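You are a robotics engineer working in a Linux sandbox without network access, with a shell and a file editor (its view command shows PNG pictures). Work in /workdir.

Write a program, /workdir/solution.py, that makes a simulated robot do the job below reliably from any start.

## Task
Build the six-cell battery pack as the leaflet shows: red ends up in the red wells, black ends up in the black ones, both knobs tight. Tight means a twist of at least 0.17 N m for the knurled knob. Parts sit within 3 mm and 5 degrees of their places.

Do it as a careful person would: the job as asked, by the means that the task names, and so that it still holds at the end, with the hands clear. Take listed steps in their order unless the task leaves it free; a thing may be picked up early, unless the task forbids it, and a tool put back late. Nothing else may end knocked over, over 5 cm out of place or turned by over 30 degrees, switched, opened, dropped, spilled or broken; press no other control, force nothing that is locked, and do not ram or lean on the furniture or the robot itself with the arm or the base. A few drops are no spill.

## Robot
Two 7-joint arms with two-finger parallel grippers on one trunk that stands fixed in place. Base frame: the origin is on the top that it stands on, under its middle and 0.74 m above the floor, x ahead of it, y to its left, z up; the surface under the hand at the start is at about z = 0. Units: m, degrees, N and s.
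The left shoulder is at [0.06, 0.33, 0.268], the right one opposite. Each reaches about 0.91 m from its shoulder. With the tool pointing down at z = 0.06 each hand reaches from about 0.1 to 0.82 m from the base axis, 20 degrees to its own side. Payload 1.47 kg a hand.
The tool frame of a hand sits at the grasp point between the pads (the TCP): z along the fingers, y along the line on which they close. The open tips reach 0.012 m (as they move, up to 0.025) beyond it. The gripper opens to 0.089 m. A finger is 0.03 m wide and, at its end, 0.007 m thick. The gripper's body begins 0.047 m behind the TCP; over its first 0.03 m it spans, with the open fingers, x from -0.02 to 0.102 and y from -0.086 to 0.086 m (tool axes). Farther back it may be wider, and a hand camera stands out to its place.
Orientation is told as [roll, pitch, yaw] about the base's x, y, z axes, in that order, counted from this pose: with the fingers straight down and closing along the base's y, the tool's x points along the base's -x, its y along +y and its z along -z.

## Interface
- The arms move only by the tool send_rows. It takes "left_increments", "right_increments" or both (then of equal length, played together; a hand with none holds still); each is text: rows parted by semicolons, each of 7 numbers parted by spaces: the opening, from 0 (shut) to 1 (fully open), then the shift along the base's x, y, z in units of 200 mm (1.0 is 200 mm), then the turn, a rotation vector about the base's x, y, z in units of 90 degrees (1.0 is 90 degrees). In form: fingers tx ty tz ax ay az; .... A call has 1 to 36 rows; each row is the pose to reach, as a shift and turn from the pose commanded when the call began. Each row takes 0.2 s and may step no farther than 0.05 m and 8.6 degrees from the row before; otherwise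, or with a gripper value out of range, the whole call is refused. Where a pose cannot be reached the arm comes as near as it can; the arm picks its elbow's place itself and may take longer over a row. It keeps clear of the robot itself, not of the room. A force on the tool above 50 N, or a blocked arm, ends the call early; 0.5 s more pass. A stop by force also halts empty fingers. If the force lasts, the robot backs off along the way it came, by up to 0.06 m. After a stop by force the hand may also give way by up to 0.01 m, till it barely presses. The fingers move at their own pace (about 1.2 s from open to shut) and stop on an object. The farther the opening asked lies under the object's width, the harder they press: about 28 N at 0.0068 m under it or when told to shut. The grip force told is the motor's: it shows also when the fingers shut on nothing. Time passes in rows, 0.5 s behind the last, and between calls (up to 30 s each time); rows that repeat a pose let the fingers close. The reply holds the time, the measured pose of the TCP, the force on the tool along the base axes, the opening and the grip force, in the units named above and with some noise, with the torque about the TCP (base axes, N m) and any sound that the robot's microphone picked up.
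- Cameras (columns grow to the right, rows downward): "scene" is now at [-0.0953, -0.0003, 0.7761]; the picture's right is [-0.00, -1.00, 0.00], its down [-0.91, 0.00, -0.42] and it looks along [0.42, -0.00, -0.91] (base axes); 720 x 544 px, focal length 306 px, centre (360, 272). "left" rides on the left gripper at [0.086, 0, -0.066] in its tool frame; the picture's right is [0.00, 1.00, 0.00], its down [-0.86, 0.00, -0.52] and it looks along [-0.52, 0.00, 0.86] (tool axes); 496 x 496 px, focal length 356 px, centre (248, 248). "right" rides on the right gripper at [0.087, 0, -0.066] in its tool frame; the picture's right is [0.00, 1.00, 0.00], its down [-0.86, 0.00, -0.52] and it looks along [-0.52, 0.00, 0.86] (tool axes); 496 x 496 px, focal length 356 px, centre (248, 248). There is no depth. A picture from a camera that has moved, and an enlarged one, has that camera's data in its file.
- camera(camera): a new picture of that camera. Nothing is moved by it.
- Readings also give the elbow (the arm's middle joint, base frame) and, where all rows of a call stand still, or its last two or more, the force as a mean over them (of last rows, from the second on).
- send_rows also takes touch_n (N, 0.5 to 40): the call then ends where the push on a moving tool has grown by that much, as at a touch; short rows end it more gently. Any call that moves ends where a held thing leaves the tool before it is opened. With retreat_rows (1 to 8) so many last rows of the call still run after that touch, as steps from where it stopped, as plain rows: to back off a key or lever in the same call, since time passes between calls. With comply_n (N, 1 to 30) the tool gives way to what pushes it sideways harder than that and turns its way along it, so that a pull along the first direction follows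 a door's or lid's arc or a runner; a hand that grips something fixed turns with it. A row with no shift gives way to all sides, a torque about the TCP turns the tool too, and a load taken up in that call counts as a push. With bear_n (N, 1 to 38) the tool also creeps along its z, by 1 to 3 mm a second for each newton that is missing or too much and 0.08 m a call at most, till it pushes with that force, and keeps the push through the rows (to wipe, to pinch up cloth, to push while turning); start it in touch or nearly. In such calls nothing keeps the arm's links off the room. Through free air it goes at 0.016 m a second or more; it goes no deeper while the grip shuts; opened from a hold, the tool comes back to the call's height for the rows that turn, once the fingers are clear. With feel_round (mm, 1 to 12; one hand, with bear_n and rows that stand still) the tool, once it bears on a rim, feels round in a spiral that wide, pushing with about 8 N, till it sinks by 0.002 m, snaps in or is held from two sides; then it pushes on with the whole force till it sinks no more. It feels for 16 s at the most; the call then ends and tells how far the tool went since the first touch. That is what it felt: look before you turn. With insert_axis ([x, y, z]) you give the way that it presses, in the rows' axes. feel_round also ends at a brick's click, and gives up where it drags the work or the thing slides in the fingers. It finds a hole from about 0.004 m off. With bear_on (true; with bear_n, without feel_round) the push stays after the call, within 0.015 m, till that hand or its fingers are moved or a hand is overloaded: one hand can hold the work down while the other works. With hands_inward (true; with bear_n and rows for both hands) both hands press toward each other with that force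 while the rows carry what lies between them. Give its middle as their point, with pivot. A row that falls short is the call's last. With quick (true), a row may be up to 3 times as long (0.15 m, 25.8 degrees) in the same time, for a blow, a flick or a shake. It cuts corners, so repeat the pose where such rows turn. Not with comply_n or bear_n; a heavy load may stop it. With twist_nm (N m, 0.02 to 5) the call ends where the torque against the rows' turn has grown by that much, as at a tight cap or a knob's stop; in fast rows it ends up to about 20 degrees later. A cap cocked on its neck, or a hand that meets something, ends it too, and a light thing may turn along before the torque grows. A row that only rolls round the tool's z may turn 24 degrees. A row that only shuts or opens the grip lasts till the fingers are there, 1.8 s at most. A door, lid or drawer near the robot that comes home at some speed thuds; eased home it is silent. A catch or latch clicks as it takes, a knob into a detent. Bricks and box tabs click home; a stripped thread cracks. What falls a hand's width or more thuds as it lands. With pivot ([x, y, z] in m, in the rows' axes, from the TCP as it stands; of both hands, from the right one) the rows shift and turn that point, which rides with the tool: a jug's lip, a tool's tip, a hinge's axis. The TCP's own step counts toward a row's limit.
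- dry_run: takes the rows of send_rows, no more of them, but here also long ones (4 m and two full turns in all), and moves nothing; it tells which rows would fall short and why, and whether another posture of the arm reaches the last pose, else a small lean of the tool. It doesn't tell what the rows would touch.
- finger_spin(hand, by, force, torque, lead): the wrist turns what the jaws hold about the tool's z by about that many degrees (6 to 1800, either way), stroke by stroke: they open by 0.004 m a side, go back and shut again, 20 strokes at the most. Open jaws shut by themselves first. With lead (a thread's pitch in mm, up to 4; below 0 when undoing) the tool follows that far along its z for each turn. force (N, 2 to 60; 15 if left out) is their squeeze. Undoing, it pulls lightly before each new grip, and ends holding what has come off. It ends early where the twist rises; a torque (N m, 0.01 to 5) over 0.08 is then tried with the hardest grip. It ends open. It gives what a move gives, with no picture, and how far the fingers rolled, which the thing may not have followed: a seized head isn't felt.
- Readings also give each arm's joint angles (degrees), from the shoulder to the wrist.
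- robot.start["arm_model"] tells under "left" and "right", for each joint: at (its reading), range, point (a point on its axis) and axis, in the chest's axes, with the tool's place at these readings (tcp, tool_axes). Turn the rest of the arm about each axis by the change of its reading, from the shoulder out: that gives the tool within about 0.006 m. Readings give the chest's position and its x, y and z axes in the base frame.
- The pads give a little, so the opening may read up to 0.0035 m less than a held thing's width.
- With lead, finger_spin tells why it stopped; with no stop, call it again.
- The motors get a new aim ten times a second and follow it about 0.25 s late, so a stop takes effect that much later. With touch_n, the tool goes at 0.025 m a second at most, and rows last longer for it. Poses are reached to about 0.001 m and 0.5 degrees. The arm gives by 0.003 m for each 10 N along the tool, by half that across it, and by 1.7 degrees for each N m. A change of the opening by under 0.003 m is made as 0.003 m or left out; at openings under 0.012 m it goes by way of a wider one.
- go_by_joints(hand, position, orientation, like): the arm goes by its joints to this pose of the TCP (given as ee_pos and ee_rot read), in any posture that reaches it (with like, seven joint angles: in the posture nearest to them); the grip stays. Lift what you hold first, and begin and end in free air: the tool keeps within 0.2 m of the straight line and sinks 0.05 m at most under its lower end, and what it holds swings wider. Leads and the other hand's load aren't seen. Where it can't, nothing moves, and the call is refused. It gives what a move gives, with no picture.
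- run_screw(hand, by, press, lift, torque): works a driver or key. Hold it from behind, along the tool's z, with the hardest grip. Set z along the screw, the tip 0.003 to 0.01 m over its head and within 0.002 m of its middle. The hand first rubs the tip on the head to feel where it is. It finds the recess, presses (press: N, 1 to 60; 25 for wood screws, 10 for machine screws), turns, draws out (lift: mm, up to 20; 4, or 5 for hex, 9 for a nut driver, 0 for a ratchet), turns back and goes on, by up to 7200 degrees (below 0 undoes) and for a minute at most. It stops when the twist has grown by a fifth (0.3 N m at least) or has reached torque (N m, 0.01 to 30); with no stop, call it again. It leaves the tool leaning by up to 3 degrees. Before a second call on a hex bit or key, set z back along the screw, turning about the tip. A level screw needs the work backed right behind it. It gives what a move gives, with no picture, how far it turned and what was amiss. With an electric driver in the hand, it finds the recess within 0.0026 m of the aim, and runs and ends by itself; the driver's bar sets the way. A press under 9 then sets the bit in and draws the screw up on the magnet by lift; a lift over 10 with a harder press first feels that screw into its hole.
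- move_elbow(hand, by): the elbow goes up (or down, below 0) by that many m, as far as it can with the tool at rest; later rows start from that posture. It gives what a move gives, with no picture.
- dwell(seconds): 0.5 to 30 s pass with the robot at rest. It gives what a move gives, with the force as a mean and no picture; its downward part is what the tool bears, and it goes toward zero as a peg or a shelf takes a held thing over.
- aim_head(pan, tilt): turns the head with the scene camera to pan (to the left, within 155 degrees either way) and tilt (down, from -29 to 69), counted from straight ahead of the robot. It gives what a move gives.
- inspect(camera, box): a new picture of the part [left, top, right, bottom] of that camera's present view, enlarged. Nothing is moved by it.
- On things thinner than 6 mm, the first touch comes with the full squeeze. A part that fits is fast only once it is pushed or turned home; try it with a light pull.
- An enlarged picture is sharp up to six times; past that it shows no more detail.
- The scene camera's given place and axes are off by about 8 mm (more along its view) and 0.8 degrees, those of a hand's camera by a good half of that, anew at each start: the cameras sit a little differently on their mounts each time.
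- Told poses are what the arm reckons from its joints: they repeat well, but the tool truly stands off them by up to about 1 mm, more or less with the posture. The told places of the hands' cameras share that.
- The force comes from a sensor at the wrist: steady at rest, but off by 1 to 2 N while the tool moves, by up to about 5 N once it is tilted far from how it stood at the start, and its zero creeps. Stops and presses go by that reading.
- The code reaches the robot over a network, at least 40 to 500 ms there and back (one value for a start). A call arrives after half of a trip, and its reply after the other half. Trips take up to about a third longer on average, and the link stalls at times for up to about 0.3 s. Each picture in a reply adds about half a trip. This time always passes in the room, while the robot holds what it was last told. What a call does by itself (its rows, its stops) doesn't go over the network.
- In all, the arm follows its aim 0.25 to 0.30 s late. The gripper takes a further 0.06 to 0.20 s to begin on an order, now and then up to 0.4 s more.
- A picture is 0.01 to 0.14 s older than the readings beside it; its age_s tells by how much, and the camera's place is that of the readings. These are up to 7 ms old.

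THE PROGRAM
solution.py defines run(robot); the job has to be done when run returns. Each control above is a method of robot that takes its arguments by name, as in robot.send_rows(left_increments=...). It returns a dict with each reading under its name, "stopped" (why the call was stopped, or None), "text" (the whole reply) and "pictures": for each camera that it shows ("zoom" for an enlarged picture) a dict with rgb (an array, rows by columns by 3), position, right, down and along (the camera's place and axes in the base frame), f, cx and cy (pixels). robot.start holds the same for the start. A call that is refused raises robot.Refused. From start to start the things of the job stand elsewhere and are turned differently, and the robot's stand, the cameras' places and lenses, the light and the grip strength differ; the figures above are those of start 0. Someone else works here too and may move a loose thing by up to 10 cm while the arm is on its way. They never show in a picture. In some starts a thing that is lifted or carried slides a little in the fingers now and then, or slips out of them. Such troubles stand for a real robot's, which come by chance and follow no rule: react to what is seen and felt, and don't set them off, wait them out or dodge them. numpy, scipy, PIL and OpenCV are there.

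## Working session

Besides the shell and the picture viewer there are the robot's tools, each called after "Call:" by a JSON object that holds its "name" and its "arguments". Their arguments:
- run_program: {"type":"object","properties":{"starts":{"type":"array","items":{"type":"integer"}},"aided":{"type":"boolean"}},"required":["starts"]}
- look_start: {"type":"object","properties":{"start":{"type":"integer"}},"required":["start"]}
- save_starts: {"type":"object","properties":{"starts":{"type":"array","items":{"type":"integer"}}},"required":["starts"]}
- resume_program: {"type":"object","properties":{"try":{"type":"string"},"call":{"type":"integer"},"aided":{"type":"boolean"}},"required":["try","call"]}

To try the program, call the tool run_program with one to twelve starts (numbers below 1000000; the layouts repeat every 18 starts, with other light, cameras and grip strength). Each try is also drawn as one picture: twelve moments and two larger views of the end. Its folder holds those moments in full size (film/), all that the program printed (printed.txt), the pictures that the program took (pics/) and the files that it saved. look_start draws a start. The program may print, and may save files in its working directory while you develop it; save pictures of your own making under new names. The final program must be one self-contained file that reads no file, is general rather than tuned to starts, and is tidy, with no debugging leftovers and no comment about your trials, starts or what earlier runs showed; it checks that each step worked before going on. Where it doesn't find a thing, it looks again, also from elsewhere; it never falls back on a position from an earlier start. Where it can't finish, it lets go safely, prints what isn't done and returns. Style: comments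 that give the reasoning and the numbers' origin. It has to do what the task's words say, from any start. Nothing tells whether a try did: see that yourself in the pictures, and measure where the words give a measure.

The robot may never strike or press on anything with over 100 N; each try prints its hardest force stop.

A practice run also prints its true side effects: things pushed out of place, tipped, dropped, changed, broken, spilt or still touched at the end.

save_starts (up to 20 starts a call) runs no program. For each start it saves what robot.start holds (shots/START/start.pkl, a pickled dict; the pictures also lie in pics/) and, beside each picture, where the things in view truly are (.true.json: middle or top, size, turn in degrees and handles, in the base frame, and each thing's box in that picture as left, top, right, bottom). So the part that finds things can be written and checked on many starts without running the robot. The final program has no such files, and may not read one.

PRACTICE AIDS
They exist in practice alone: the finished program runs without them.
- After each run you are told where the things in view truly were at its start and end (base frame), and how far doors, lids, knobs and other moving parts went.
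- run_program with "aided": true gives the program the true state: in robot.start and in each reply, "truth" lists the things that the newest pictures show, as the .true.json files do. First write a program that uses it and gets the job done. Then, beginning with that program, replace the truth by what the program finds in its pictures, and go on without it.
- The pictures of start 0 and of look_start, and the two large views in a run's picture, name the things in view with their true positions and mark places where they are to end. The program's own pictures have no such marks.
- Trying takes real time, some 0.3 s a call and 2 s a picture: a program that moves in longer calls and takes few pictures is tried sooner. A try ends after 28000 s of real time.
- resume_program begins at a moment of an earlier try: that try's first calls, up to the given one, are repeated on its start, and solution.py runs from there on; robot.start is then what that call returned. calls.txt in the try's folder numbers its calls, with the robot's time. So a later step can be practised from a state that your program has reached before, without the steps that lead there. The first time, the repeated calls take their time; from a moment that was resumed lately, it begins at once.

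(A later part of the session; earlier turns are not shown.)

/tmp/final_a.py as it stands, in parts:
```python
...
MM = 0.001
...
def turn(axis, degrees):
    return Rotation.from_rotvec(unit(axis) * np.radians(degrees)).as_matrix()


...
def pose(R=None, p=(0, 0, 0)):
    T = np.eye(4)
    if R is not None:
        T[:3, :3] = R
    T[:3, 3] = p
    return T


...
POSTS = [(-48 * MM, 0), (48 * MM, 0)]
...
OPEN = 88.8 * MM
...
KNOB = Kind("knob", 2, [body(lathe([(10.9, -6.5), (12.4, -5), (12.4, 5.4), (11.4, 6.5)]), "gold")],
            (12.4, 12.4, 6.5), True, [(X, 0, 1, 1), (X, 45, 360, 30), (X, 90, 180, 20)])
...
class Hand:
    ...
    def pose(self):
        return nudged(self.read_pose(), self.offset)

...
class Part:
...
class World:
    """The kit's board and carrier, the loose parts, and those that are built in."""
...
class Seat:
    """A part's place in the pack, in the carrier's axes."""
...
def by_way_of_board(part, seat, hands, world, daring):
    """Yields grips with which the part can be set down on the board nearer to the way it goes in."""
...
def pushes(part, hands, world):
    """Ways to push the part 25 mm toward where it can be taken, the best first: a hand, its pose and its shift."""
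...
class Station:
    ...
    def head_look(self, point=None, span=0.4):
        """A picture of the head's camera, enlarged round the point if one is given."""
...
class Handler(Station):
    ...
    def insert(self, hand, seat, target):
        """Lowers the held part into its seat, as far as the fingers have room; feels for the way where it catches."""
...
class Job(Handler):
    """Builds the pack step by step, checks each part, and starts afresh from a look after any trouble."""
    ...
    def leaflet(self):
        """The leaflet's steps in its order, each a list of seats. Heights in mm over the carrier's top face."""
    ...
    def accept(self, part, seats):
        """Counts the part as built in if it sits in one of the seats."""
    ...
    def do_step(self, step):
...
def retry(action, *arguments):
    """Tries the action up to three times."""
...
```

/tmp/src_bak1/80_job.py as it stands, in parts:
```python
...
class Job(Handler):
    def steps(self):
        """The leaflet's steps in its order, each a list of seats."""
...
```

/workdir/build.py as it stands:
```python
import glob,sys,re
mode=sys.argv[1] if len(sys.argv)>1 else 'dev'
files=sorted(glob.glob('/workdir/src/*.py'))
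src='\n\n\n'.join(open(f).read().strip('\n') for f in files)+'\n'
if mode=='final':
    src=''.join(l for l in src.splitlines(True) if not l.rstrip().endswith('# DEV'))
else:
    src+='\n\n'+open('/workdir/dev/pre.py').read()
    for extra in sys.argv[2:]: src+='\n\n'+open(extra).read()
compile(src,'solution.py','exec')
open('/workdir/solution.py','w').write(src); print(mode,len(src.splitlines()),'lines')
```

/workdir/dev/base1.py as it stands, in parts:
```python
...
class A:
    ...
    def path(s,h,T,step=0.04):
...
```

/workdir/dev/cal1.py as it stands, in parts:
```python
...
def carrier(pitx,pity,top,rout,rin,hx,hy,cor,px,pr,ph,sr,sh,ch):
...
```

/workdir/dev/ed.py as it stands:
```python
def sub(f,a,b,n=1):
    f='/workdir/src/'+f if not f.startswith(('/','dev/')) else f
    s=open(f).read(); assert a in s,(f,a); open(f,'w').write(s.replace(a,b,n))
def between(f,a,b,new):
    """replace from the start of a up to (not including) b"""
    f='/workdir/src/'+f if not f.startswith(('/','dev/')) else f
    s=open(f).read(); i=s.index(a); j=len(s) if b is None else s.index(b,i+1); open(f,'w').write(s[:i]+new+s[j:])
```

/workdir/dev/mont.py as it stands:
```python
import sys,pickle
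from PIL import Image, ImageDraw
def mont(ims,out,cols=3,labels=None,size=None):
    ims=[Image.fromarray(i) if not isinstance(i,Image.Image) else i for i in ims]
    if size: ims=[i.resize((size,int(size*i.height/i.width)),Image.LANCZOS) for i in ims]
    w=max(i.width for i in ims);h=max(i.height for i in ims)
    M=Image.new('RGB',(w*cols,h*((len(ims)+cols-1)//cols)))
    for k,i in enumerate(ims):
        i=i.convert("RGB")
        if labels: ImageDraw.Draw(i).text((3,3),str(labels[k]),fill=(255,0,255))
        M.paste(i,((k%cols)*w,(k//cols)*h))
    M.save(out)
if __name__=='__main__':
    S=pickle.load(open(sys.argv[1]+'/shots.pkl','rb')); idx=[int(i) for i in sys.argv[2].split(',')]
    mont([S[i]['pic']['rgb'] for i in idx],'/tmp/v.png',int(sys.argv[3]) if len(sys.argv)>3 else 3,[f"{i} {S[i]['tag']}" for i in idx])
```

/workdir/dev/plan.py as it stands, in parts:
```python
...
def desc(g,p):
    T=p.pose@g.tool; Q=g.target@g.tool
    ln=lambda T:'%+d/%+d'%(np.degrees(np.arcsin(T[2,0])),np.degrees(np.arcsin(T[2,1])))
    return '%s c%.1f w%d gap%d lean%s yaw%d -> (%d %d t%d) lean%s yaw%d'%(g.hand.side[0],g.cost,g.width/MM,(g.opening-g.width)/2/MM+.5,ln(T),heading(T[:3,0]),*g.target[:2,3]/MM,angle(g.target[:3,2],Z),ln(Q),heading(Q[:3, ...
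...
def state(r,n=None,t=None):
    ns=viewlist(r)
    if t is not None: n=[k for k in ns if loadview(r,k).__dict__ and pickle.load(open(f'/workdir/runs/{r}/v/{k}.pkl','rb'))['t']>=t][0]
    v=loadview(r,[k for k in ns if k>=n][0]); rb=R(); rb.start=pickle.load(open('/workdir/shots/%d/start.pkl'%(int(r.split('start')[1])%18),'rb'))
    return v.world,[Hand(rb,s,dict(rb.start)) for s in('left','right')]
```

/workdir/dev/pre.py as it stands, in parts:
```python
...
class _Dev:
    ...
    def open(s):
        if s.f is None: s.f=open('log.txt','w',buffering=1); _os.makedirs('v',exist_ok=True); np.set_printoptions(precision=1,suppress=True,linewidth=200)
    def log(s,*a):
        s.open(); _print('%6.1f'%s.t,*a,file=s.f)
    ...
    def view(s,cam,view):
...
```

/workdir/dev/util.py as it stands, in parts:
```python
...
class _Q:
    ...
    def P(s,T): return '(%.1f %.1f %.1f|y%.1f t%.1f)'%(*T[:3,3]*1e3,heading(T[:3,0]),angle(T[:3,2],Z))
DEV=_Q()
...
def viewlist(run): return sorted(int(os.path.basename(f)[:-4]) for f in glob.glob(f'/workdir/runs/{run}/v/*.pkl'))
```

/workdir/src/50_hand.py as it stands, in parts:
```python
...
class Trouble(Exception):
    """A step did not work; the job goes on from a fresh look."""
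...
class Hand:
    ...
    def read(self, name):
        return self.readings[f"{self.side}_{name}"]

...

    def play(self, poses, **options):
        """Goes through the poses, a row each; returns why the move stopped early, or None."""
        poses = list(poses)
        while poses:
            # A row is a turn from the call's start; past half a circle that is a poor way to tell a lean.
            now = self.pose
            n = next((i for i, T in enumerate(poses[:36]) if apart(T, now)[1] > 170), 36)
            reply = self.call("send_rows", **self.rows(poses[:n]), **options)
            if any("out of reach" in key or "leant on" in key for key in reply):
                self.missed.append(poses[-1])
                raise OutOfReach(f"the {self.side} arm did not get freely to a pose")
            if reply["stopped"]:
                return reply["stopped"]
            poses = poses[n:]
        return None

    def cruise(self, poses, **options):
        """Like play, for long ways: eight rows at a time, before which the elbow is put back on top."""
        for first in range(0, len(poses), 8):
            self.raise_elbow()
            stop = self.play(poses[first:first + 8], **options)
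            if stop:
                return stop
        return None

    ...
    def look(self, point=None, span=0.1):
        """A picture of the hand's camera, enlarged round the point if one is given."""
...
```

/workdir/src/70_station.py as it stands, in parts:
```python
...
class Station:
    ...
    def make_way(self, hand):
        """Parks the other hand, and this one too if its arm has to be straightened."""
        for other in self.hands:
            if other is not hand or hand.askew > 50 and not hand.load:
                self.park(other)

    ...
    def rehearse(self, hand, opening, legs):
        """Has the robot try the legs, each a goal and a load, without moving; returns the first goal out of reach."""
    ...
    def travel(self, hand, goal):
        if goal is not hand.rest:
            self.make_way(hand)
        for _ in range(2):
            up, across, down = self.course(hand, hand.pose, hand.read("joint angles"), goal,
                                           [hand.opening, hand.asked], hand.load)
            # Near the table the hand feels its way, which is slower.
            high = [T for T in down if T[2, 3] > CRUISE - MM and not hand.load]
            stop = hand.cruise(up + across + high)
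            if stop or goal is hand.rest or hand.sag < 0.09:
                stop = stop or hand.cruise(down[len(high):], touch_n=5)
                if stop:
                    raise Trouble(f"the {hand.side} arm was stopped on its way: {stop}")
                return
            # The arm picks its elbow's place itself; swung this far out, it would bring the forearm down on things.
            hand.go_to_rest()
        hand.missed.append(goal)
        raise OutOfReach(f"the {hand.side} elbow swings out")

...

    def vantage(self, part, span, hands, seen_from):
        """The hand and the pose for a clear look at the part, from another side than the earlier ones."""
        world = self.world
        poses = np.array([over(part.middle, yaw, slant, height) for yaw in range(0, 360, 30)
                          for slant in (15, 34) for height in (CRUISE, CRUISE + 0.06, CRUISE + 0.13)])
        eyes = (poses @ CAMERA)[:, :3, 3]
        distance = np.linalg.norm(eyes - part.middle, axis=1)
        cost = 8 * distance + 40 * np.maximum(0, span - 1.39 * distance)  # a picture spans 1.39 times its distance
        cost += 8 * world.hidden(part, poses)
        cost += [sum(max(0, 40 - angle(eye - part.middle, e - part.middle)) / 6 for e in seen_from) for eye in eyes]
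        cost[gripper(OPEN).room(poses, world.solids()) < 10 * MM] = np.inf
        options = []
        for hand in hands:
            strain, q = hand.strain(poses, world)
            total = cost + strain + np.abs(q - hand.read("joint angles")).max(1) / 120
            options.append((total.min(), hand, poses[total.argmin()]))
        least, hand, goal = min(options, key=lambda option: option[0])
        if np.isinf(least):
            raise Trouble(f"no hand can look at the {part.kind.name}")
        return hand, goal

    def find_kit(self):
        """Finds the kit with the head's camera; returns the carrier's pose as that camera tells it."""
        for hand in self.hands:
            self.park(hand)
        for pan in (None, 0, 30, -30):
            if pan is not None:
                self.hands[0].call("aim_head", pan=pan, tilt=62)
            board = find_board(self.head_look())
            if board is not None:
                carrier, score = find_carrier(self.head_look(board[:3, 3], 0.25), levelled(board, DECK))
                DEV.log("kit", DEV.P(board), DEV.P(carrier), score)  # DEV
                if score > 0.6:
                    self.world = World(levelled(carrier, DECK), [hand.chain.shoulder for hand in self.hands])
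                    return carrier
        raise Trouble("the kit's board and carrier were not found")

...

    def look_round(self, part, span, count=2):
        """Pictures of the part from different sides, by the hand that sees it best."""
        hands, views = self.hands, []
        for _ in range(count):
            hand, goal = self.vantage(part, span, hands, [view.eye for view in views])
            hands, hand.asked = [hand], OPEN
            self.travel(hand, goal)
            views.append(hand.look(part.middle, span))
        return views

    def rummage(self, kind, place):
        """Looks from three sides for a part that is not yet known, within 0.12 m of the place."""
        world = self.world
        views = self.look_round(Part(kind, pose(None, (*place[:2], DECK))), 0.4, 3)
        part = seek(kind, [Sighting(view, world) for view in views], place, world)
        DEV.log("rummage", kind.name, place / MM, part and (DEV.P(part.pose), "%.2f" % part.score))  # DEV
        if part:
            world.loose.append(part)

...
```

```bash
cd /workdir && grep -n "DEV" src/70_station.py src/50_hand.py src/80_job.py | cut -c1-200; cat dev/plan.py | head -50
```

```text
src/70_station.py:11:        DEV.job = self  # DEV
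src/70_station.py:93:        DEV.view("scene", view)  # DEV
src/70_station.py:127:                DEV.log("kit", DEV.P(board), DEV.P(carrier), score)  # DEV
src/70_station.py:154:        DEV.log("mount", hand.side, mount[:3, 3] / MM, np.degrees(rotvec(mount[:3, :3])), DEV.P(carrier), score)  # DEV
src/70_station.py:171:        DEV.log("head", DEV.P(seen), score)  # DEV
src/70_station.py:193:        DEV.log("survey", *[p.kind.name[:2] + DEV.P(p.pose) for p in world.loose])  # DEV
src/70_station.py:210:        DEV.log("rummage", kind.name, place / MM, part and (DEV.P(part.pose), "%.2f" % part.score))  # DEV
src/70_station.py:234:        DEV.log("examined", part.kind.name, DEV.P(found.pose), "%.2f" % found.score, "was", DEV.P(part.pose))  # DEV
src/50_hand.py:82:        DEV.call(self, control, arguments, reply)  # DEV
src/50_hand.py:239:        DEV.view(self.side, view)  # DEV
src/80_job.py:57:                DEV.log("DONE", seat.name, DEV.P(inv(self.world.carrier) @ part.pose))  # DEV
src/80_job.py:75:        DEV.log("DIRECT", DEV.G(grip, part))  # DEV
src/80_job.py:101:        DEV.log("STAGE", DEV.G(grip, part))  # DEV
src/80_job.py:115:            DEV.log("review", seat.name, DEV.P(inv(world.carrier) @ part.pose), "%.2f" % score)  # DEV
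src/80_job.py:162:                DEV.trouble(trouble)  # DEV
src/80_job.py:180:        DEV.end(self)  # DEV
src/80_job.py:205:            DEV.trouble(trouble)  # DEV
src/80_job.py:215:        DEV.log("GAVE UP", trouble)  # DEV
from util import *
class R:
    Refused=Exception
def setup(r):
    V=[loadview(r,n) for n in viewlist(r)]; w=V[-1].world; w.loose=[]
    W={cam:white_of([v for v in V if v.cam==cam][-1 if cam=='scene' else 1],w.carrier) for cam in('scene','left','right')}
    for v in V: v.white=W[v.cam]
    for v in [v for v in V if v.cam=='scene'][-2:]: spot(v,w,0.44)
    L=[l.split() for l in open(f'runs/{r}/log.txt') if 'LOOK' in l]
    for a,b in zip(L,L[1:]):
        if a[3:]!=b[3:]: continue
        c=np.array(a[4:7],float); kind=KIND[a[3]]; vs=[[v for v in V if v.n==int(x[2])][0] for x in(a,b)]
        old=min(w.all(kind),key=lambda p:np.linalg.norm(p.middle-c)); old=old if np.linalg.norm(old.middle-c)<0.02 else None
        p=identify(kind,[Sighting(v,w,old) for v in vs],c,0.02,w,old)
        if old: w.loose.remove(old)
        w.loose.append(p); p.exact=True
    rb=R(); rb.start=pickle.load(open('shots/%d/start.pkl'%(int(r.split('start')[1])%18),'rb'))
    return w,[Hand(rb,s,dict(rb.start)) for s in('left','right')]
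def desc(g,p):
    T=p.pose@g.tool; Q=g.target@g.tool
    ln=lambda T:'%+d/%+d'%(np.degrees(np.arcsin(T[2,0])),np.degrees(np.arcsin(T[2,1])))
    return '%s c%.1f w%d gap%d lean%s yaw%d -> (%d %d t%d) lean%s yaw%d'%(g.hand.side[0],g.cost,g.width/MM,(g.opening-g.width)/2/MM+.5,ln(T),heading(T[:3,0]),*g.target[:2,3]/MM,angle(g.target[:3,2],Z),ln(Q),heading(Q[:3,0]))
if __name__=='__main__':
  S={CELL:Seat('c',CELL,WELLS[0],13,22),GRID:Seat('g',GRID,(0,0),44,39),BRIDGE:Seat('b',BRIDGE,(0,0),55.5,2),COVER:Seat('v',COVER,(0,0),67,14),KNOB:Seat('k',KNOB,POSTS[0],78.5,4)}
  for r in sys.argv[1:]:
    w,hands=setup(r); print(r)
    for kind in (CELL,GRID,BRIDGE,COVER,KNOB):
        for p in w.all(kind):
            if not hasattr(p,'exact'): continue
            seat=Seat('c',CELL,WELLS[1],14,21,True) if kind is CELL and p.tilt>170 else S[kind]
            t=time.process_time(); g=straight_in(p,seat,hands,w); tag='direct'
            if not g: g=list(itertools.islice(by_way_of_board(p,seat,hands,w),1)); tag='STAGE'
            if tag=='STAGE' or 5<p.tilt<170 or len(sys.argv)<3: print('  ',kind.name,DEV.P(p.pose),tag,desc(g[0],p) if g else 'NONE','%.1fs'%(time.process_time()-t))
        w.loose=[p for p in w.loose if p.kind is not kind]
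def state(r,n=None,t=None):
    ns=viewlist(r)
    if t is not None: n=[k for k in ns if loadview(r,k).__dict__ and pickle.load(open(f'/workdir/runs/{r}/v/{k}.pkl','rb'))['t']>=t][0]
    v=loadview(r,[k for k in ns if k>=n][0]); rb=R(); rb.start=pickle.load(open('/workdir/shots/%d/start.pkl'%(int(r.split('start')[1])%18),'rb'))
    return v.world,[Hand(rb,s,dict(rb.start)) for s in('left','right')]
```

```bash
cd /workdir && cp -r src /tmp/src_bak11 && cat dev/util.py | head -40 && cat > dev/t_corner.py <<'EOF'
from plan import *
r='040_start119'
ns=viewlist(r); w,hands=state(r,ns[-1])
w.loose=[]; kn=[p for p in w.built if p.kind is KNOB]; w.built.remove(kn[-1])
seat=Seat('k',KNOB,POSTS[1],77,5)
for yaw in (-155,-65,-20,-110):
    p=Part(KNOB,pose(turn(Z,yaw)@turn(X,90),(0.096,0.227,0.0124))); w.loose=[p]
    t=time.process_time()
    g=list(itertools.islice(by_way_of_board(p,seat,hands,w,False),4)); g2=list(itertools.islice(by_way_of_board(p,seat,hands,w,True),4))
    print(yaw,[desc(x,p) for x in g],'\n  daring',[desc(x,p) for x in g2],time.process_time()-t)
    pu=pushes(p,hands,w); print('  pushes',len(pu),[(h.side,DEV.P(T),(s/MM).round()) for h,T,s in pu[:3]])
EOF
cd dev && OMP_NUM_THREADS=1 python3 t_corner.py
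```

```text
import glob,pickle,sys,time,json,os
sys.path.insert(0,'/workdir/dev')
from mont import mont
from scipy.optimize import least_squares
for _f in sorted(glob.glob('/workdir/src/*.py')):
    exec(compile(open(_f).read(),_f,'exec'))
np.set_printoptions(precision=3,suppress=True,linewidth=160)
def toolpose(r,h): return pose(Rotation.from_euler('xyz',r[h+'_ee_rot'],degrees=True).as_matrix()@DOWN,r[h+'_ee_pos'])
def draw(view,items,up=1,crop=None,found=True,reach=4):
    im=cv2.resize(view.rgb.astype(np.uint8),None,fx=up,fy=up,interpolation=cv2.INTER_CUBIC)
    for shape,T in items:
        p,n,q,w=edges(shape,T,view,reach,4)
        uv=view.project(apply(T,p))
        for a,b,ww in zip(uv,q,w):
            good=ww>0 and np.linalg.norm(a-b)<1.5
            x,y=((a+0.5)*up-0.5).round().astype(int)
            im[max(y,0):y+1+(up>1),max(x,0):x+1+(up>1)]=(0,255,0) if good else (255,0,255)
    return im
def dimfit(make,x0,scale,views,rounds,verbose=True):
    """make(x)->list of (shape,T,view index list, mount). Free fit of any numbers."""
    x=np.array(x0,float); scale=np.array(scale,float)
    for reach in rounds:
        sets=[]
        for j,(shape,T,vi,mount) in enumerate(make(x)):
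            for i in vi:
                v=views[i]; v.pose=v.told@mount
                p,n,q,w=edges(shape,T,v,reach,5)
                _,_,own=outline(shape,T,v,5)
                # express each point as a mix of two piece points
                idx=[]
                for pt,k in zip(p,own):
                    P=shape[k].points; uv=v.project(apply(T,P)) 
                    idx.append(k)
                A=np.zeros((len(p),2),int);Bf=np.zeros(len(p)); off=np.cumsum([0]+[len(s.points) for s in shape])
                for k in set(own):
                    P=shape[k].points; a=cv2.convexHull(v.project(apply(T,P)).astype(np.float32),returnPoints=False)[:,0]; b=np.roll(a,-1)
                    m=own==k; d=P[b]-P[a]; t=np.clip(((p[m][:,None]-P[a])*d).sum(2)/((d*d).sum(1)+1e-18),0,1)
                    e=np.linalg.norm(P[a]+t[...,None]*d-p[m][:,None],axis=2).argmin(1)
                    A[m]=np.c_[a[e],b[e]]+off[k]; Bf[m]=t[np.arange(len(e)),e]
                g=w>0; sets.append((j,i,A[g],Bf[g],n[g],q[g],w[g],own[g],len(p)))
-155 ['l c8.2 w24 gap6 lean-39/+0 yaw-65 -> (399 -60 t89) lean-40/+0 yaw-89', 'l c8.5 w24 gap6 lean-39/+0 yaw-65 -> (399 -80 t98) lean-31/+0 yaw-119', 'l c8.8 w24 gap6 lean-39/+0 yaw-65 -> (399 -80 t89) lean-40/+0 yaw-119', 'l c8.6 w24 gap6 lean-39/+0 yaw-65 -> (399 -80 t89) lean-40/+0 yaw-119'] 
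  daring ['l c22.6 w13 gap6 lean+69/+0 yaw24 -> (399 59 t89) lean+0/+0 yaw20', 'l c21.4 w13 gap6 lean+69/+0 yaw24 -> (399 59 t89) lean+0/+0 yaw20', 'l c8.4 w24 gap6 lean-29/+0 yaw-65 -> (399 -60 t89) lean-29/+0 yaw-89', 'l c8.9 w24 gap6 lean-29/+0 yaw-65 -> (379 -100 t98) lean-21/+0 yaw-89'] 27.131897782
  pushes 77 [('left', '(121.8 241.6 33.6|y-60.0 t147.0)', array([-31., -18.,   0.])), ('left', '(121.8 241.6 37.6|y-60.0 t147.0)', array([-31., -18.,   0.])), ('left', '(120.3 248.4 33.6|y-30.0 t147.0)', array([-19., -32.,   0.]))]
-65 ['l c5.7 w13 gap6 lean-40/+0 yaw-65 -> (399 0 t90) lean+0/+0 yaw-9', 'l c5.7 w13 gap6 lean-40/+0 yaw-65 -> (399 0 t90) lean+0/+0 yaw-9', 'r c12.2 w13 gap6 lean+59/+0 yaw114 -> (399 -80 t89) lean+0/+0 yaw0', 'l c6.0 w13 gap6 lean-40/+0 yaw-65 -> (399 0 t90) lean+0/+0 yaw-9'] 
  daring ['l c5.7 w13 gap6 lean-40/+0 yaw-65 -> (399 0 t90) lean+0/+0 yaw-9', 'l c5.7 w13 gap6 lean-40/+0 yaw-65 -> (399 0 t90) lean+0/+0 yaw-9', 'r c12.2 w13 gap6 lean+59/+0 yaw114 -> (399 -80 t89) lean+0/+0 yaw0', 'l c6.3 w13 gap6 lean-40/+0 yaw-65 -> (399 -60 t90) lean+0/+0 yaw-39'] 21.220379774
  pushes 69 [('left', '(74.9 214.5 33.6|y-60.0 t147.0)', array([31., 18.,  0.])), ('left', '(117.4 239.0 33.6|y-60.0 t147.0)', array([-31., -18.,   0.])), ('left', '(74.9 214.5 37.6|y-60.0 t147.0)', array([31., 18.,  0.]))]
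-20 ['l c7.1 w13 gap6 lean-39/+0 yaw-20 -> (399 -20 t90) lean+0/+0 yaw-9', 'r c10.1 w13 gap6 lean-39/+0 yaw-20 -> (399 -80 t90) lean+0/+0 yaw80', 'l c6.9 w13 gap6 lean-39/+0 yaw-20 -> (399 -20 t90) lean+0/+0 yaw-9', 'r c9.8 w13 gap6 lean-39/+0 yaw-20 -> (399 -80 t90) lean+0/+0 yaw80'] 
  daring ['l c6.5 w13 gap6 lean-39/+0 yaw-20 -> (399 19 t90) lean+0/+0 yaw-9', 'r c9.3 w13 gap6 lean-39/+0 yaw-20 -> (399 -80 t90) lean+0/+0 yaw-9', 'l c6.3 w13 gap6 lean-39/+0 yaw-20 -> (399 0 t90) lean+0/+0 yaw-9', 'r c9.1 w13 gap6 lean-39/+0 yaw-20 -> (399 -80 t90) lean+0/+0 yaw80'] 20.807170724000002
  pushes 72 [('left', '(121.9 241.6 33.6|y-60.0 t147.0)', array([-31., -18.,   0.])), ('left', '(121.9 241.6 37.6|y-60.0 t147.0)', array([-31., -18.,   0.])), ('left', '(70.3 211.8 33.6|y-60.0 t147.0)', array([31., 18.,  0.]))]
-110 ['l c11.6 w24 gap3 lean-28/-15 yaw-11 -> (399 -80 t89) lean-30/+0 yaw-104', 'l c11.8 w24 gap3 lean+28/+15 yaw168 -> (399 0 t90) lean+29/+0 yaw-134', 'l c11.9 w24 gap3 lean-38/-15 yaw-7 -> (399 -60 t90) lean-39/+0 yaw-104', 'l c13.2 w24 gap3 lean+38/+15 yaw172 -> (399 59 t90) lean+39/+0 yaw-104'] 
  daring ['l c8.3 w24 gap6 lean-40/+0 yaw-19 -> (399 -60 t89) lean-40/+0 yaw-89', 'r c11.0 w24 gap6 lean-40/+0 yaw-19 -> (339 -220 t89) lean-40/+0 yaw60', 'l c8.6 w24 gap6 lean-40/+0 yaw-19 -> (399 -80 t98) lean-31/+0 yaw-119', 'l c8.9 w24 gap6 lean-40/+0 yaw-19 -> (399 -80 t89) lean-40/+0 yaw-119'] 27.459324142
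  pushes 74 [('left', '(122.6 242.0 33.6|y-60.0 t147.0)', array([-30., -17.,   0.])), ('left', '(122.6 242.0 37.6|y-60.0 t147.0)', array([-30., -17.,   0.])), ('left', '(69.7 211.5 33.6|y-60.0 t147.0)', array([30., 17.,  0.]))]
```

```bash
cd /workdir/dev && cat > /tmp/e1.py <<'EOF'
import sys; sys.path.insert(0,'/workdir/dev')
from ed import *
H='/workdir/src/50_hand.py'; S='/workdir/src/70_station.py'
sub(H,'''    def play(self, poses, **options):
        """Goes through the poses, a row each; returns why the move stopped early, or None."""''','''    def play(self, poses, goal=None, **options):
        """Goes through the poses, a row each, on the way to the goal; returns why the move stopped early, or None."""''')
sub(H,"self.missed.append(poses[-1])","self.missed.append(poses[-1] if goal is None else goal)")
sub(H,"def cruise(self, poses, **options):","def cruise(self, poses, goal, **options):")
sub(H,"self.play(poses[first:first + 8], **options)","self.play(poses[first:first + 8], goal, **options)")
sub(S,"hand.cruise(up + across + high)","hand.cruise(up + across + high, goal)")
sub(S,"hand.cruise(down[len(high):], touch_n=5)","hand.cruise(down[len(high):], goal, touch_n=5)")
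sub(S,'''                if stop:
                    raise Trouble(f"the {hand.side} arm was stopped on its way: {stop}")''','''                if stop:
                    hand.tried += [] if hand.load else [goal]  # a load that slips is no fault of the goal's
                    raise Trouble(f"the {hand.side} arm was stopped on its way: {stop}")''')
sub(S,'''def vantage(self, part, span, hands, seen_from):''','''def vantage(self, part, span, used, seen_from):''')
sub(S,'''        for hand in hands:
            strain, q = hand.strain(poses, world)
            total = cost + strain + np.abs(q - hand.read("joint angles")).max(1) / 120
''','''        for hand in self.hands:
            strain, q = hand.strain(poses, world)
            total = cost + strain + np.abs(q - hand.read("joint angles")).max(1) / 120
            total += 8 * (used not in (None, hand))  # pictures from one arm agree best
''')
between(S,"    def look_round(","    def rummage(",'''    def look_round(self, part, span, count=2):
        """Pictures of the part from different sides, by the hand that sees it best."""
        used, views = None, []
        for _ in range(count + 12):  # close to the robot itself, most poses are out of reach
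            hand, goal = self.vantage(part, span, used, [view.eye for view in views])
            self.make_way(hand)
            if self.rehearse(hand, OPEN, [(goal, None)]) is not None:
                DEV.log("no vantage", hand.side, DEV.P(goal))  # DEV
                hand.missed.append(goal)
                continue
            used, hand.asked = hand, OPEN
            self.travel(hand, goal)
            views.append(hand.look(part.middle, span))
            if len(views) == count:
                return views
        raise Trouble(f"no hand gets to look at the {part.kind.name}")

''')
EOF
cat ed.py; python3 /tmp/e1.py; cd ..; grep -n "def look_round" -B2 -A24 src/70_station.py; grep -n "DEV.log(\"LOOK\|LOOK" -r src dev/pre.py | head; cat dev/pre.py | head -70
```

```text
def sub(f,a,b,n=1):
    f='/workdir/src/'+f if not f.startswith(('/','dev/')) else f
    s=open(f).read(); assert a in s,(f,a); open(f,'w').write(s.replace(a,b,n))
def between(f,a,b,new):
    """replace from the start of a up to (not including) b"""
    f='/workdir/src/'+f if not f.startswith(('/','dev/')) else f
    s=open(f).read(); i=s.index(a); j=len(s) if b is None else s.index(b,i+1); open(f,'w').write(s[:i]+new+s[j:])
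195-        DEV.log("survey", *[p.kind.name[:2] + DEV.P(p.pose) for p in world.loose])  # DEV
196-
197:    def look_round(self, part, span, count=2):
198-        """Pictures of the part from different sides, by the hand that sees it best."""
199-        used, views = None, []
200-        for _ in range(count + 12):  # close to the robot itself, most poses are out of reach
201-            hand, goal = self.vantage(part, span, used, [view.eye for view in views])
202-            self.make_way(hand)
203-            if self.rehearse(hand, OPEN, [(goal, None)]) is not None:
204-                DEV.log("no vantage", hand.side, DEV.P(goal))  # DEV
205-                hand.missed.append(goal)
206-                continue
207-            used, hand.asked = hand, OPEN
208-            self.travel(hand, goal)
209-            views.append(hand.look(part.middle, span))
210-            if len(views) == count:
211-                return views
212-        raise Trouble(f"no hand gets to look at the {part.kind.name}")
213-
214-    def rummage(self, kind, place):
215-        """Looks from three sides for a part that is not yet known, within 0.12 m of the place."""
216-        world = self.world
217-        views = self.look_round(Part(kind, pose(None, (*place[:2], DECK))), 0.4, 3)
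218-        part = seek(kind, [Sighting(view, world) for view in views], place, world)
219-        DEV.log("rummage", kind.name, place / MM, part and (DEV.P(part.pose), "%.2f" % part.score))  # DEV
220-        if part:
221-            world.loose.append(part)
import pickle as _pickle, sys as _sys, time as _time, os as _os
_print=print
class _Dev:
    def __init__(s): s.n=0; s.f=None; s.truth=None; s.t=0; s.job=None; s.t0=_time.time()
    def open(s):
        if s.f is None: s.f=open('log.txt','w',buffering=1); _os.makedirs('v',exist_ok=True); np.set_printoptions(precision=1,suppress=True,linewidth=200)
    def log(s,*a):
        s.open(); _print('%6.1f'%s.t,*a,file=s.f)
    def call(s,hand,control,arguments,reply):
        s.n+=1
        if reply.get('truth'): s.truth=reply['truth']
        if hand.side+'_ee_pos' in reply:
            s.t=reply['time']; h=hand.side
            opts={k:v for k,v in arguments.items() if 'increments' not in k}
            rows=arguments.get(h+'_increments','').count(';')+1
            s.log('    .%d %s %s x%d'%(s.n,h[0],control,rows),opts or '',s.P(hand.pose),'op %.1f g %.0f F'%(hand.opening*1e3,hand.read('grasp_force')),hand.force,'M',np.array(hand.read('moment'))*100,'q',np.round(hand.read('joint angles')).astype(int),'e%.2f'%hand.read('elbow')[2],(reply['stopped'] or '').replace('the force on the tool changed by as much as was asked','TOUCH').split('; the commanded')[0],*[f'{k}: {v}' for k,v in reply.items() if not k.startswith(('left_','right_','left joints','right joints','chest','head','time','text','stopped','pictures','truth'))])
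        elif control=='dry_run' and 'every row' not in reply['text']: s.log('    .%d dry'%s.n,reply['text'][:300])
    def trouble(s,t):
        s.log("TROUBLE",t); s.nt=getattr(s,"nt",0)+1+4*isinstance(t,NotFound)
        if s.nt>getattr(s,"most",14): raise SystemExit
    def end(s,job): pass
    def guess(s,*a): pass
    def hole(s,r): s.log('hole %.2f'%r)
    def P(s,T):
        return '(%.1f %.1f %.1f|y%.1f t%.1f)'%(*T[:3,3]*1e3,heading(T[:3,0]),angle(T[:3,2],Z))
    def D(s,A,B):
        return 'd%s r%s'%(np.round((A[:3,3]-B[:3,3])*1e3,1),np.round(np.degrees(rotvec(A[:3,:3]@B[:3,:3].T)),1))
    def held(s,load,still,score,slid,better): s.log('held',s.D(still,load.pose),'%.2f'%score,'| loose',s.D(slid,load.pose),'%.2f'%better)
    def G(s,g,p):
        T=p.pose@g.tool; Q=g.target@g.tool
        ln=lambda T:'%+d/%+d'%(np.degrees(np.arcsin(T[2,0])),np.degrees(np.arcsin(T[2,1])))
        return '%s %s c%.1f w%d gap%d at%s lean%s yaw%d -> (%d %d t%d) lean%s yaw%d'%(p.kind.name,g.hand.side[0],g.cost,g.width/MM,(g.opening-g.width)/2/MM+.5,np.round(inv(g.tool)[:3,3]*1e3),ln(T),heading(T[:3,0]),*g.target[:2,3]/MM,angle(g.target[:3,2],Z),ln(Q),heading(Q[:3,0]))
    def view(s,cam,view):
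        s.open(); view.n=s.n
        import copy
        j=s.job; w=getattr(j,'world',None)
        d=dict(cam=cam,png=cv2.imencode('.png',view.rgb.astype(np.uint8))[1],told=view.told,pose=view.pose,tool=view.tool,f=view.f,centre=view.centre,truth=s.truth,t=s.t,white=view.white,
               load=None if cam=='scene' else [h.load and (h.load.kind.name,h.load.pose) for h in j.hands if h.side==cam][0],
               opening=None if cam=='scene' else j.readings[cam+'_opening'],
               world=w and dict(board=w.board,carrier=w.carrier,loose=[(p.kind.name,p.pose) for p in w.loose],built=[(p.kind.name,p.pose) for p in w.built]))
        _pickle.dump(d,open('v/%d.pkl'%s.n,'wb')); s.log('    .%d view %s'%(s.n,cam))
DEV=_Dev()

print=lambda *a,**k: DEV.log('PRINT',*a) if not str(a[0]).startswith('Trying') else None
_run=run
def run(robot):
    try: _run(robot)
    except SystemExit: DEV.log('ABORT')
    except Exception:
        import traceback; DEV.log('CRASH',traceback.format_exc())
    DEV.log('END cpu %.0f real %.0f'%(_time.process_time(),_time.time()-DEV.t0))
```

```bash
cd /workdir && python3 - <<'EOF'
import sys; sys.path.insert(0,'/workdir/dev')
from ed import *
sub('70_station.py','''                    hand.tried += [] if hand.load else [goal]  # a load that slips is no fault of the goal's
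''','''                    if not hand.load:  # a load that slips is no fault of the goal's
                        hand.tried.append(goal)
''')
EOF
cat > dev/x_calib.py <<'EOF'
def _step(self,step):
    S=dict(mount={h.side:h.mount.tolist() for h in self.hands},white={h.side:np.array(h.white).tolist() for h in self.hands},bias={h.side:h.bias.tolist() for h in self.hands},board=self.world.board.tolist(),carrier=self.world.carrier.tolist(),red=[bool(x) for x in self.red_wells])
    S['mount']['scene']=self.head_mount.tolist(); S['white']['scene']=np.array(self.head_white).tolist()
    open('S.txt','w').write(repr(S)); raise SystemExit
Job.do_step=_step
EOF
awk 'length>120 && !/# DEV/' src/*.py; python3 build.py dev dev/x_calib.py
```

```text
dev 2474 lines
```

Call:
{"name": "run_program", "arguments": {"starts": [137]}}

```text
start 137: the program ran to its end; ended at 91 s after 59 calls; force stops 0; side effects: none; picture: runs/043_start137/film.png
truly, at the start (base frame, m): round cell middle [0.206, 0.372, 0.011], turned 38.0 degrees; round cell middle [0.242, 0.032, 0.047], turned 111.0 degrees; round cell middle [0.335, 0.165, 0.047], turned 10.0 degrees; round cell middle [0.405, 0.26, 0.047], turned 60.0 degrees; round cell middle [0.405, 0.2, 0.047], turned 110.0 degrees; round cell middle [0.421, 0.036, 0.047], turned 79.0 degrees; cell grid middle [0.42, -0.157, 0.019], turned 94.0 degrees; contact bridge middle [0.225, -0.139, 0.016], turned -113.0 degrees; contact bridge middle [0.33, -0.229, 0.018], turned 16.0 degrees; contact bridge middle [0.378, -0.282, 0.018], turned 4.0 degrees; pack cover middle [0.3, -0.13, 0.025], turned -90.0 degrees; knurled knob middle [0.316, 0.116, 0.019], turned -103.0 degrees; knurled knob middle [0.222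, 0.242, 0.013], turned 111.0 degrees; pack leaflet middle [0.608, 0.009, 0.133], turned -88.0 degrees; cell carrier middle [0.32, 0.027, 0.063], turned -90.0 degrees; pack kit board middle [0.35, 0.02, 0.017], turned -90.0 degrees
truly, at the end (base frame, m): round cell middle [0.242, 0.032, 0.047], turned 111.0 degrees; round cell middle [0.335, 0.165, 0.047], turned 10.0 degrees; round cell middle [0.405, 0.26, 0.047], turned 60.0 degrees; round cell middle [0.405, 0.2, 0.047], turned 110.0 degrees; round cell middle [0.421, 0.036, 0.047], turned 79.0 degrees; cell grid middle [0.42, -0.157, 0.019], turned 94.0 degrees; contact bridge middle [0.225, -0.139, 0.016], turned -113.0 degrees; contact bridge middle [0.33, -0.229, 0.018], turned 16.0 degrees; contact bridge middle [0.378, -0.282, 0.018], turned 4.0 degrees; pack cover middle [0.3, -0.13, 0.025], turned -90.0 degrees; knurled knob middle [0.316, 0.116, 0.019], turned -103.0 degrees; knurled knob middle [0.222, 0.242, 0.013], turned 111.0 degrees; motor jig middle [0.33, -0.75, 0.043], turned -90.0 degrees; ball bearing middle [0.295, -0.61, 0.023], turned -90.0 degrees; brass spacer middle [0.39, -0.61, 0.024], turned -90.0 degrees; blue plug middle [0.412, 0.698, 0.008], turned -180.0 degrees
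```

```bash
cd /workdir && cat > dev/mk_resume2.py <<'EOF'
import sys
S=open(sys.argv[1]).read(); upto=sys.argv[2]
open('/workdir/dev/x_resume2.py','w').write('S='+S+'\nUPTO='+upto+'''
_init=Job.__init__
def _init2(self,robot):
    robot.start['pictures']={s:robot.camera(camera=s)['pictures'][s] for s in('left','right')}
    _init(self,robot)
def _build(self):
    w=self.world=World(np.array(S['board']),[h.chain.shoulder for h in self.hands]); w.carrier=np.array(S['carrier'])
    for h in self.hands:
        h.mount,h.white,h.asked,h.bias=np.array(S['mount'][h.side]),np.array(S['white'][h.side]),h.opening,np.array(S['bias'][h.side]); h.offset[:3]+=h.bias
    self.head_mount,self.head_white,self.red_wells=np.array(S['mount']['scene']),np.array(S['white']['scene']),S['red']
    self.head_look(); self.steps=self.leaflet()
    for s in [s for st in self.steps for s in st][:UPTO]:
        p=Part(s.kind,w.carrier@s.pose); w.loose.append(p); self.accept(p,[s])
    for step in [st for st in self.steps if any(s.part is None for s in st)]: self.do_step(step)
    for seat in self.steps[-1]: retry(self.tighten,seat.part)
    self.tight=True
Job.__init__=_init2; Job.build=_build
''')
EOF
python3 dev/mk_resume2.py runs/043_start137/S.txt 12 && python3 build.py dev dev/x_resume2.py
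```

```text
dev 2487 lines
```

Call:
{"name": "resume_program", "arguments": {"try": "042_start137", "call": 922}}

```text
start 137: the program ran to its end; ended at 2235 s after 275 calls; force stops 0; side effects: none; picture: runs/044_start137/film.png
truly, at the start (base frame, m): round cell middle [0.206, 0.372, 0.011], turned 38.0 degrees; round cell middle [0.242, 0.032, 0.047], turned 111.0 degrees; round cell middle [0.335, 0.165, 0.047], turned 10.0 degrees; round cell middle [0.405, 0.26, 0.047], turned 60.0 degrees; round cell middle [0.405, 0.2, 0.047], turned 110.0 degrees; round cell middle [0.421, 0.036, 0.047], turned 79.0 degrees; cell grid middle [0.42, -0.157, 0.019], turned 94.0 degrees; contact bridge middle [0.225, -0.139, 0.016], turned -113.0 degrees; contact bridge middle [0.33, -0.229, 0.018], turned 16.0 degrees; contact bridge middle [0.378, -0.282, 0.018], turned 4.0 degrees; pack cover middle [0.3, -0.13, 0.025], turned -90.0 degrees; knurled knob middle [0.316, 0.116, 0.019], turned -103.0 degrees; knurled knob middle [0.222, 0.242, 0.013], turned 111.0 degrees; pack leaflet middle [0.608, 0.009, 0.133], turned -88.0 degrees; cell carrier middle [0.32, 0.027, 0.063], turned -90.0 degrees; pack kit board middle [0.35, 0.02, 0.017], turned -90.0 degrees
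truly, at the end (base frame, m): round cell middle [0.332, -0.005, 0.051], turned -4.0 degrees; round cell middle [0.307, -0.005, 0.051], turned 166.0 degrees; round cell middle [0.307, 0.02, 0.051], turned -27.0 degrees; round cell middle [0.307, 0.045, 0.051], turned -5.0 degrees; cell grid middle [0.32, 0.02, 0.083], turned -90.0 degrees; pack cover middle [0.319, 0.02, 0.104], turned -90.0 degrees; knurled knob middle [0.32, 0.068, 0.115], turned -146.0 degrees; knurled knob middle [0.32, -0.028, 0.115], turned 72.0 degrees; motor jig middle [0.33, -0.75, 0.043], turned -90.0 degrees; red plug middle [0.292, 0.709, 0.007], turned -180.0 degrees; yellow plug middle [0.332, 0.77, 0.006], turned -180.0 degrees; ball bearing middle [0.295, -0.61, 0.023], turned -90.0 degrees; brass spacer middle [0.39, -0.61, 0.024], turned -90.0 degrees; blue plug middle [0.412, 0.698, 0.008], turned -180.0 degrees; green plug middle [0.252, 0.89, 0.006], turned -180.0 degrees; stator parts board middle [0.35, -0.56, 0.017], turned -90.0 degrees
```

```bash
cd /workdir; grep -v -E "^ *[0-9.]+ +\.[0-9]+ (l|r|view)" runs/044_start137/log.txt | cut -c1-200 | head -90
```

```text
   0.0 DONE the cell in well 1 (-25.0 -12.5 13.0|y0.0 t0.0)
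   0.0 DONE the cell in well 4 (0.0 12.5 13.0|y0.0 t0.0)
   0.0 DONE the cell in well 5 (25.0 -12.5 13.0|y0.0 t0.0)
   0.0 DONE the cell in well 2 (-25.0 12.5 13.0|y0.0 t180.0)
   0.0 DONE the cell in well 3 (0.0 -12.5 13.0|y0.0 t180.0)
   0.0 DONE the cell in well 6 (25.0 12.5 13.0|y0.0 t180.0)
   0.0 DONE the grid (0.0 0.0 44.5|y0.0 t0.0)
   0.0 DONE bridge 1 (-25.0 -0.0 54.5|y0.0 t0.0)
   0.0 DONE bridge 2 (0.0 0.0 54.5|y0.0 t0.0)
   0.0 DONE bridge 3 (25.0 -0.0 54.5|y0.0 t0.0)
   0.0 DONE the cover (0.0 0.0 65.5|y0.0 t0.0)
   0.0 DONE knob 1 (-48.0 0.0 77.0|y0.0 t0.0)
   0.0 hole 0.90
   0.0 survey kn(95.1 228.0 12.1|y28.0 t91.8)
1649.1     .11 dry left hand would fall short: row 8, 9, 10 (row 8: the arm would meet the robot's body; short by 0.033 m and 12.0 degrees; another posture of the arm reaches the last pose)
1649.1 no vantage left (-30.9 155.3 290.0|y-150.0 t180.0)
1651.5 hole 0.29
1651.5 examined knob (96.2 227.8 12.2|y25.1 t89.9) 0.97 was (95.1 228.0 12.1|y28.0 t91.8)
1651.5 STAGE knob l c8.4 w24 gap6 at[ 8. -0. 20.] lean-40/+0 yaw-64 -> (400 -79 t90) lean-39/+0 yaw-120
1666.9 confirm d[-0.2 -0.3 -0.2] r[-0.2 -0.1  0.1] 0.89
1674.7 held d[-0.2  0.  -0. ] r[ 0. -0.  0.] 0.97 | loose d[-0.2  0.  -0.1] r[ 0.  -0.1  0. ] 0.99
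1685.9 held d[-0.  0.  0.] r[ 0. -0.  0.] 1.00 | loose d[-0.  0.  0.] r[ 0.  -0.4  0. ] 1.00
1691.7 set down at d[-0.2  0.2 -0.3] r[0.1 0.2 0.2]
1705.3 hole 0.98
1705.3 examined knob (400.4 -79.0 23.9|y149.4 t90.0) 0.93 was (400.4 -79.1 24.1|y-30.7 t90.0)
1719.9 STAGE knob r c10.5 w24 gap6 at[-8. -0. 22.] lean-20/+0 yaw59 -> (400 -119 t24) lean+46/+0 yaw92
1730.4 confirm d[ 0.1  0.3 -0.2] r[-0.1  0.  -0.3] 0.91
1738.5 held d[-0.2 -0.   0.1] r[-0.   0.1  0. ] 0.85 | loose d[-0.7 -0.   0.5] r[-0.  -0.7  0. ] 0.96
1740.9 TROUBLE the right arm was stopped on its way: stopped in row 8 (right hand): the held thing left the tool; the commanded pose is now the measured one
1798.7 hole 0.37
1798.7 hole 0.37
1798.7 hole 0.37
1798.7 hole 0.37
1798.7 hole 0.37
1798.7 hole 0.37
1798.7 rummage knob [406.7 -83.8 127.4] ('(401.9 -38.2 19.8|y-0.8 t170.7)', '0.96')
1809.4 hole 1.04
1809.4 survey kn(399.3 -38.4 24.4|y46.3 t89.2)
1824.0 hole 0.26
1824.0 examined knob (401.8 -38.3 18.4|y-1.3 t180.0) 0.82 was (399.3 -38.4 24.4|y46.3 t89.2)
1824.0 STAGE knob r c12.1 w24 gap6 at[-12.  -0.  23.] lean+59/+0 yaw104 -> (380 -159 t98) lean-22/+0 yaw73
1845.3 confirm d[-0.2  0.5  0.1] r[ 0. -0. -0.] 0.95
1854.4 held d[-0.1 -0.  -0. ] r[-0.   0.1 -0. ] 0.78 | loose d[-0.2  0.   0.3] r[0.  4.9 0. ] 0.96
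1863.8 held d[-0.4  0.   0.3] r[0.  0.4 0. ] 1.00 | loose d[-0.5  0.   0.1] r[ 0.  -2.7  0. ] 1.00
1869.0 set down at d[-0.1  0.2  1.2] r[ 0.  -0.3 -0.2]
1882.2 hole 1.02
1882.2 examined knob (377.1 -156.3 24.0|y163.6 t90.0) 0.92 was (380.5 -159.1 26.2|y-18.8 t98.1)
1891.8 STAGE knob r c10.7 w24 gap6 at[-8. -0. 22.] lean-20/+0 yaw-106 -> (400 -199 t24) lean+46/+0 yaw91
1901.0 confirm d[ 0.2  0.1 -0.3] r[ 0.4 -0.1  0.3] 0.92
1908.9 held d[-0.1  0.   0.2] r[0.  0.1 0. ] 0.91 | loose d[-1.1 -0.   1.1] r[ 0.  -2.4 -0. ] 0.97
1922.7 held d[-0.1 -0.   0.1] r[0. 0. 0.] 0.99 | loose d[-0.3 -0.   0.4] r[-0.  -1.3 -0. ] 0.99
1927.1 set down at d[0.6 0.5 0.1] r[ 0.4 -0.2 -0.2]
1942.4 hole 1.00
1942.4 examined knob (401.6 -202.2 18.6|y2.1 t0.0) 0.99 was (401.3 -198.7 22.4|y-0.1 t23.6)
1942.4 DIRECT knob r c5.4 w24 gap6 at[ 0.  0. 22.] lean+0/+0 yaw-59 -> (320 -27 t0) lean+0/+0 yaw132
1948.4 confirm d[-0.   0.2 -0. ] r[ 0.  -0.   0.1] 0.94
1954.1 held d[-0.3  0.  -0. ] r[ 0.   0.1 -0. ] 0.62 | loose d[-0.2  0.  -0.1] r[ 0.   1.1 -0. ] 0.61
1966.4 held d[0.3 0.  0.1] r[0. 0. 0.] 1.00 | loose d[0.3 0.  0.1] r[ 0. -0.  0.] 1.00
1966.4 carrier d[-0.1 -0.4 -0.1] r[ 0.  -0.  -0.5] 0.74
1969.1 miss [ 0.4 -0. ] d[0.3 0.1 8.1] r[-0.2 -0.2 -0.1]
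1972.0 stud (0, 0, 0) d[-0.4 -0.6  4.7] r[-0.2 -0.2 -0.7] [-0.  -0.6 -0.1]
1980.3 turned 245.0 [0.9 0.  0.4]
1981.5 pull 2.26
2124.0 confirm d[-0.5 -0.5  0.1] r[0.7 0.2 0.1] 1.00
2124.0 DONE knob 2 (48.5 -0.5 77.1|y-74.9 t0.7)
2151.7 review knob 1 (-47.2 -0.1 77.0|y0.3 t0.4) 0.75
2151.7 review knob 2 (47.8 -0.2 77.1|y-74.8 t0.7) 0.94
2170.9 confirm d[0.2 0.1 0.9] r[ 0.1  0.3 -0.1] 1.00
2206.6 confirm d[-0.1 -0.4  0.2] r[ 0.6 -0.  -0.1] 0.91
2235.1 PRINT The pack is built and both knobs are tight.
2235.1 END cpu 36 real 2139
```

```bash
cd /workdir && python3 build.py dev
```

```text
dev 2467 lines
```

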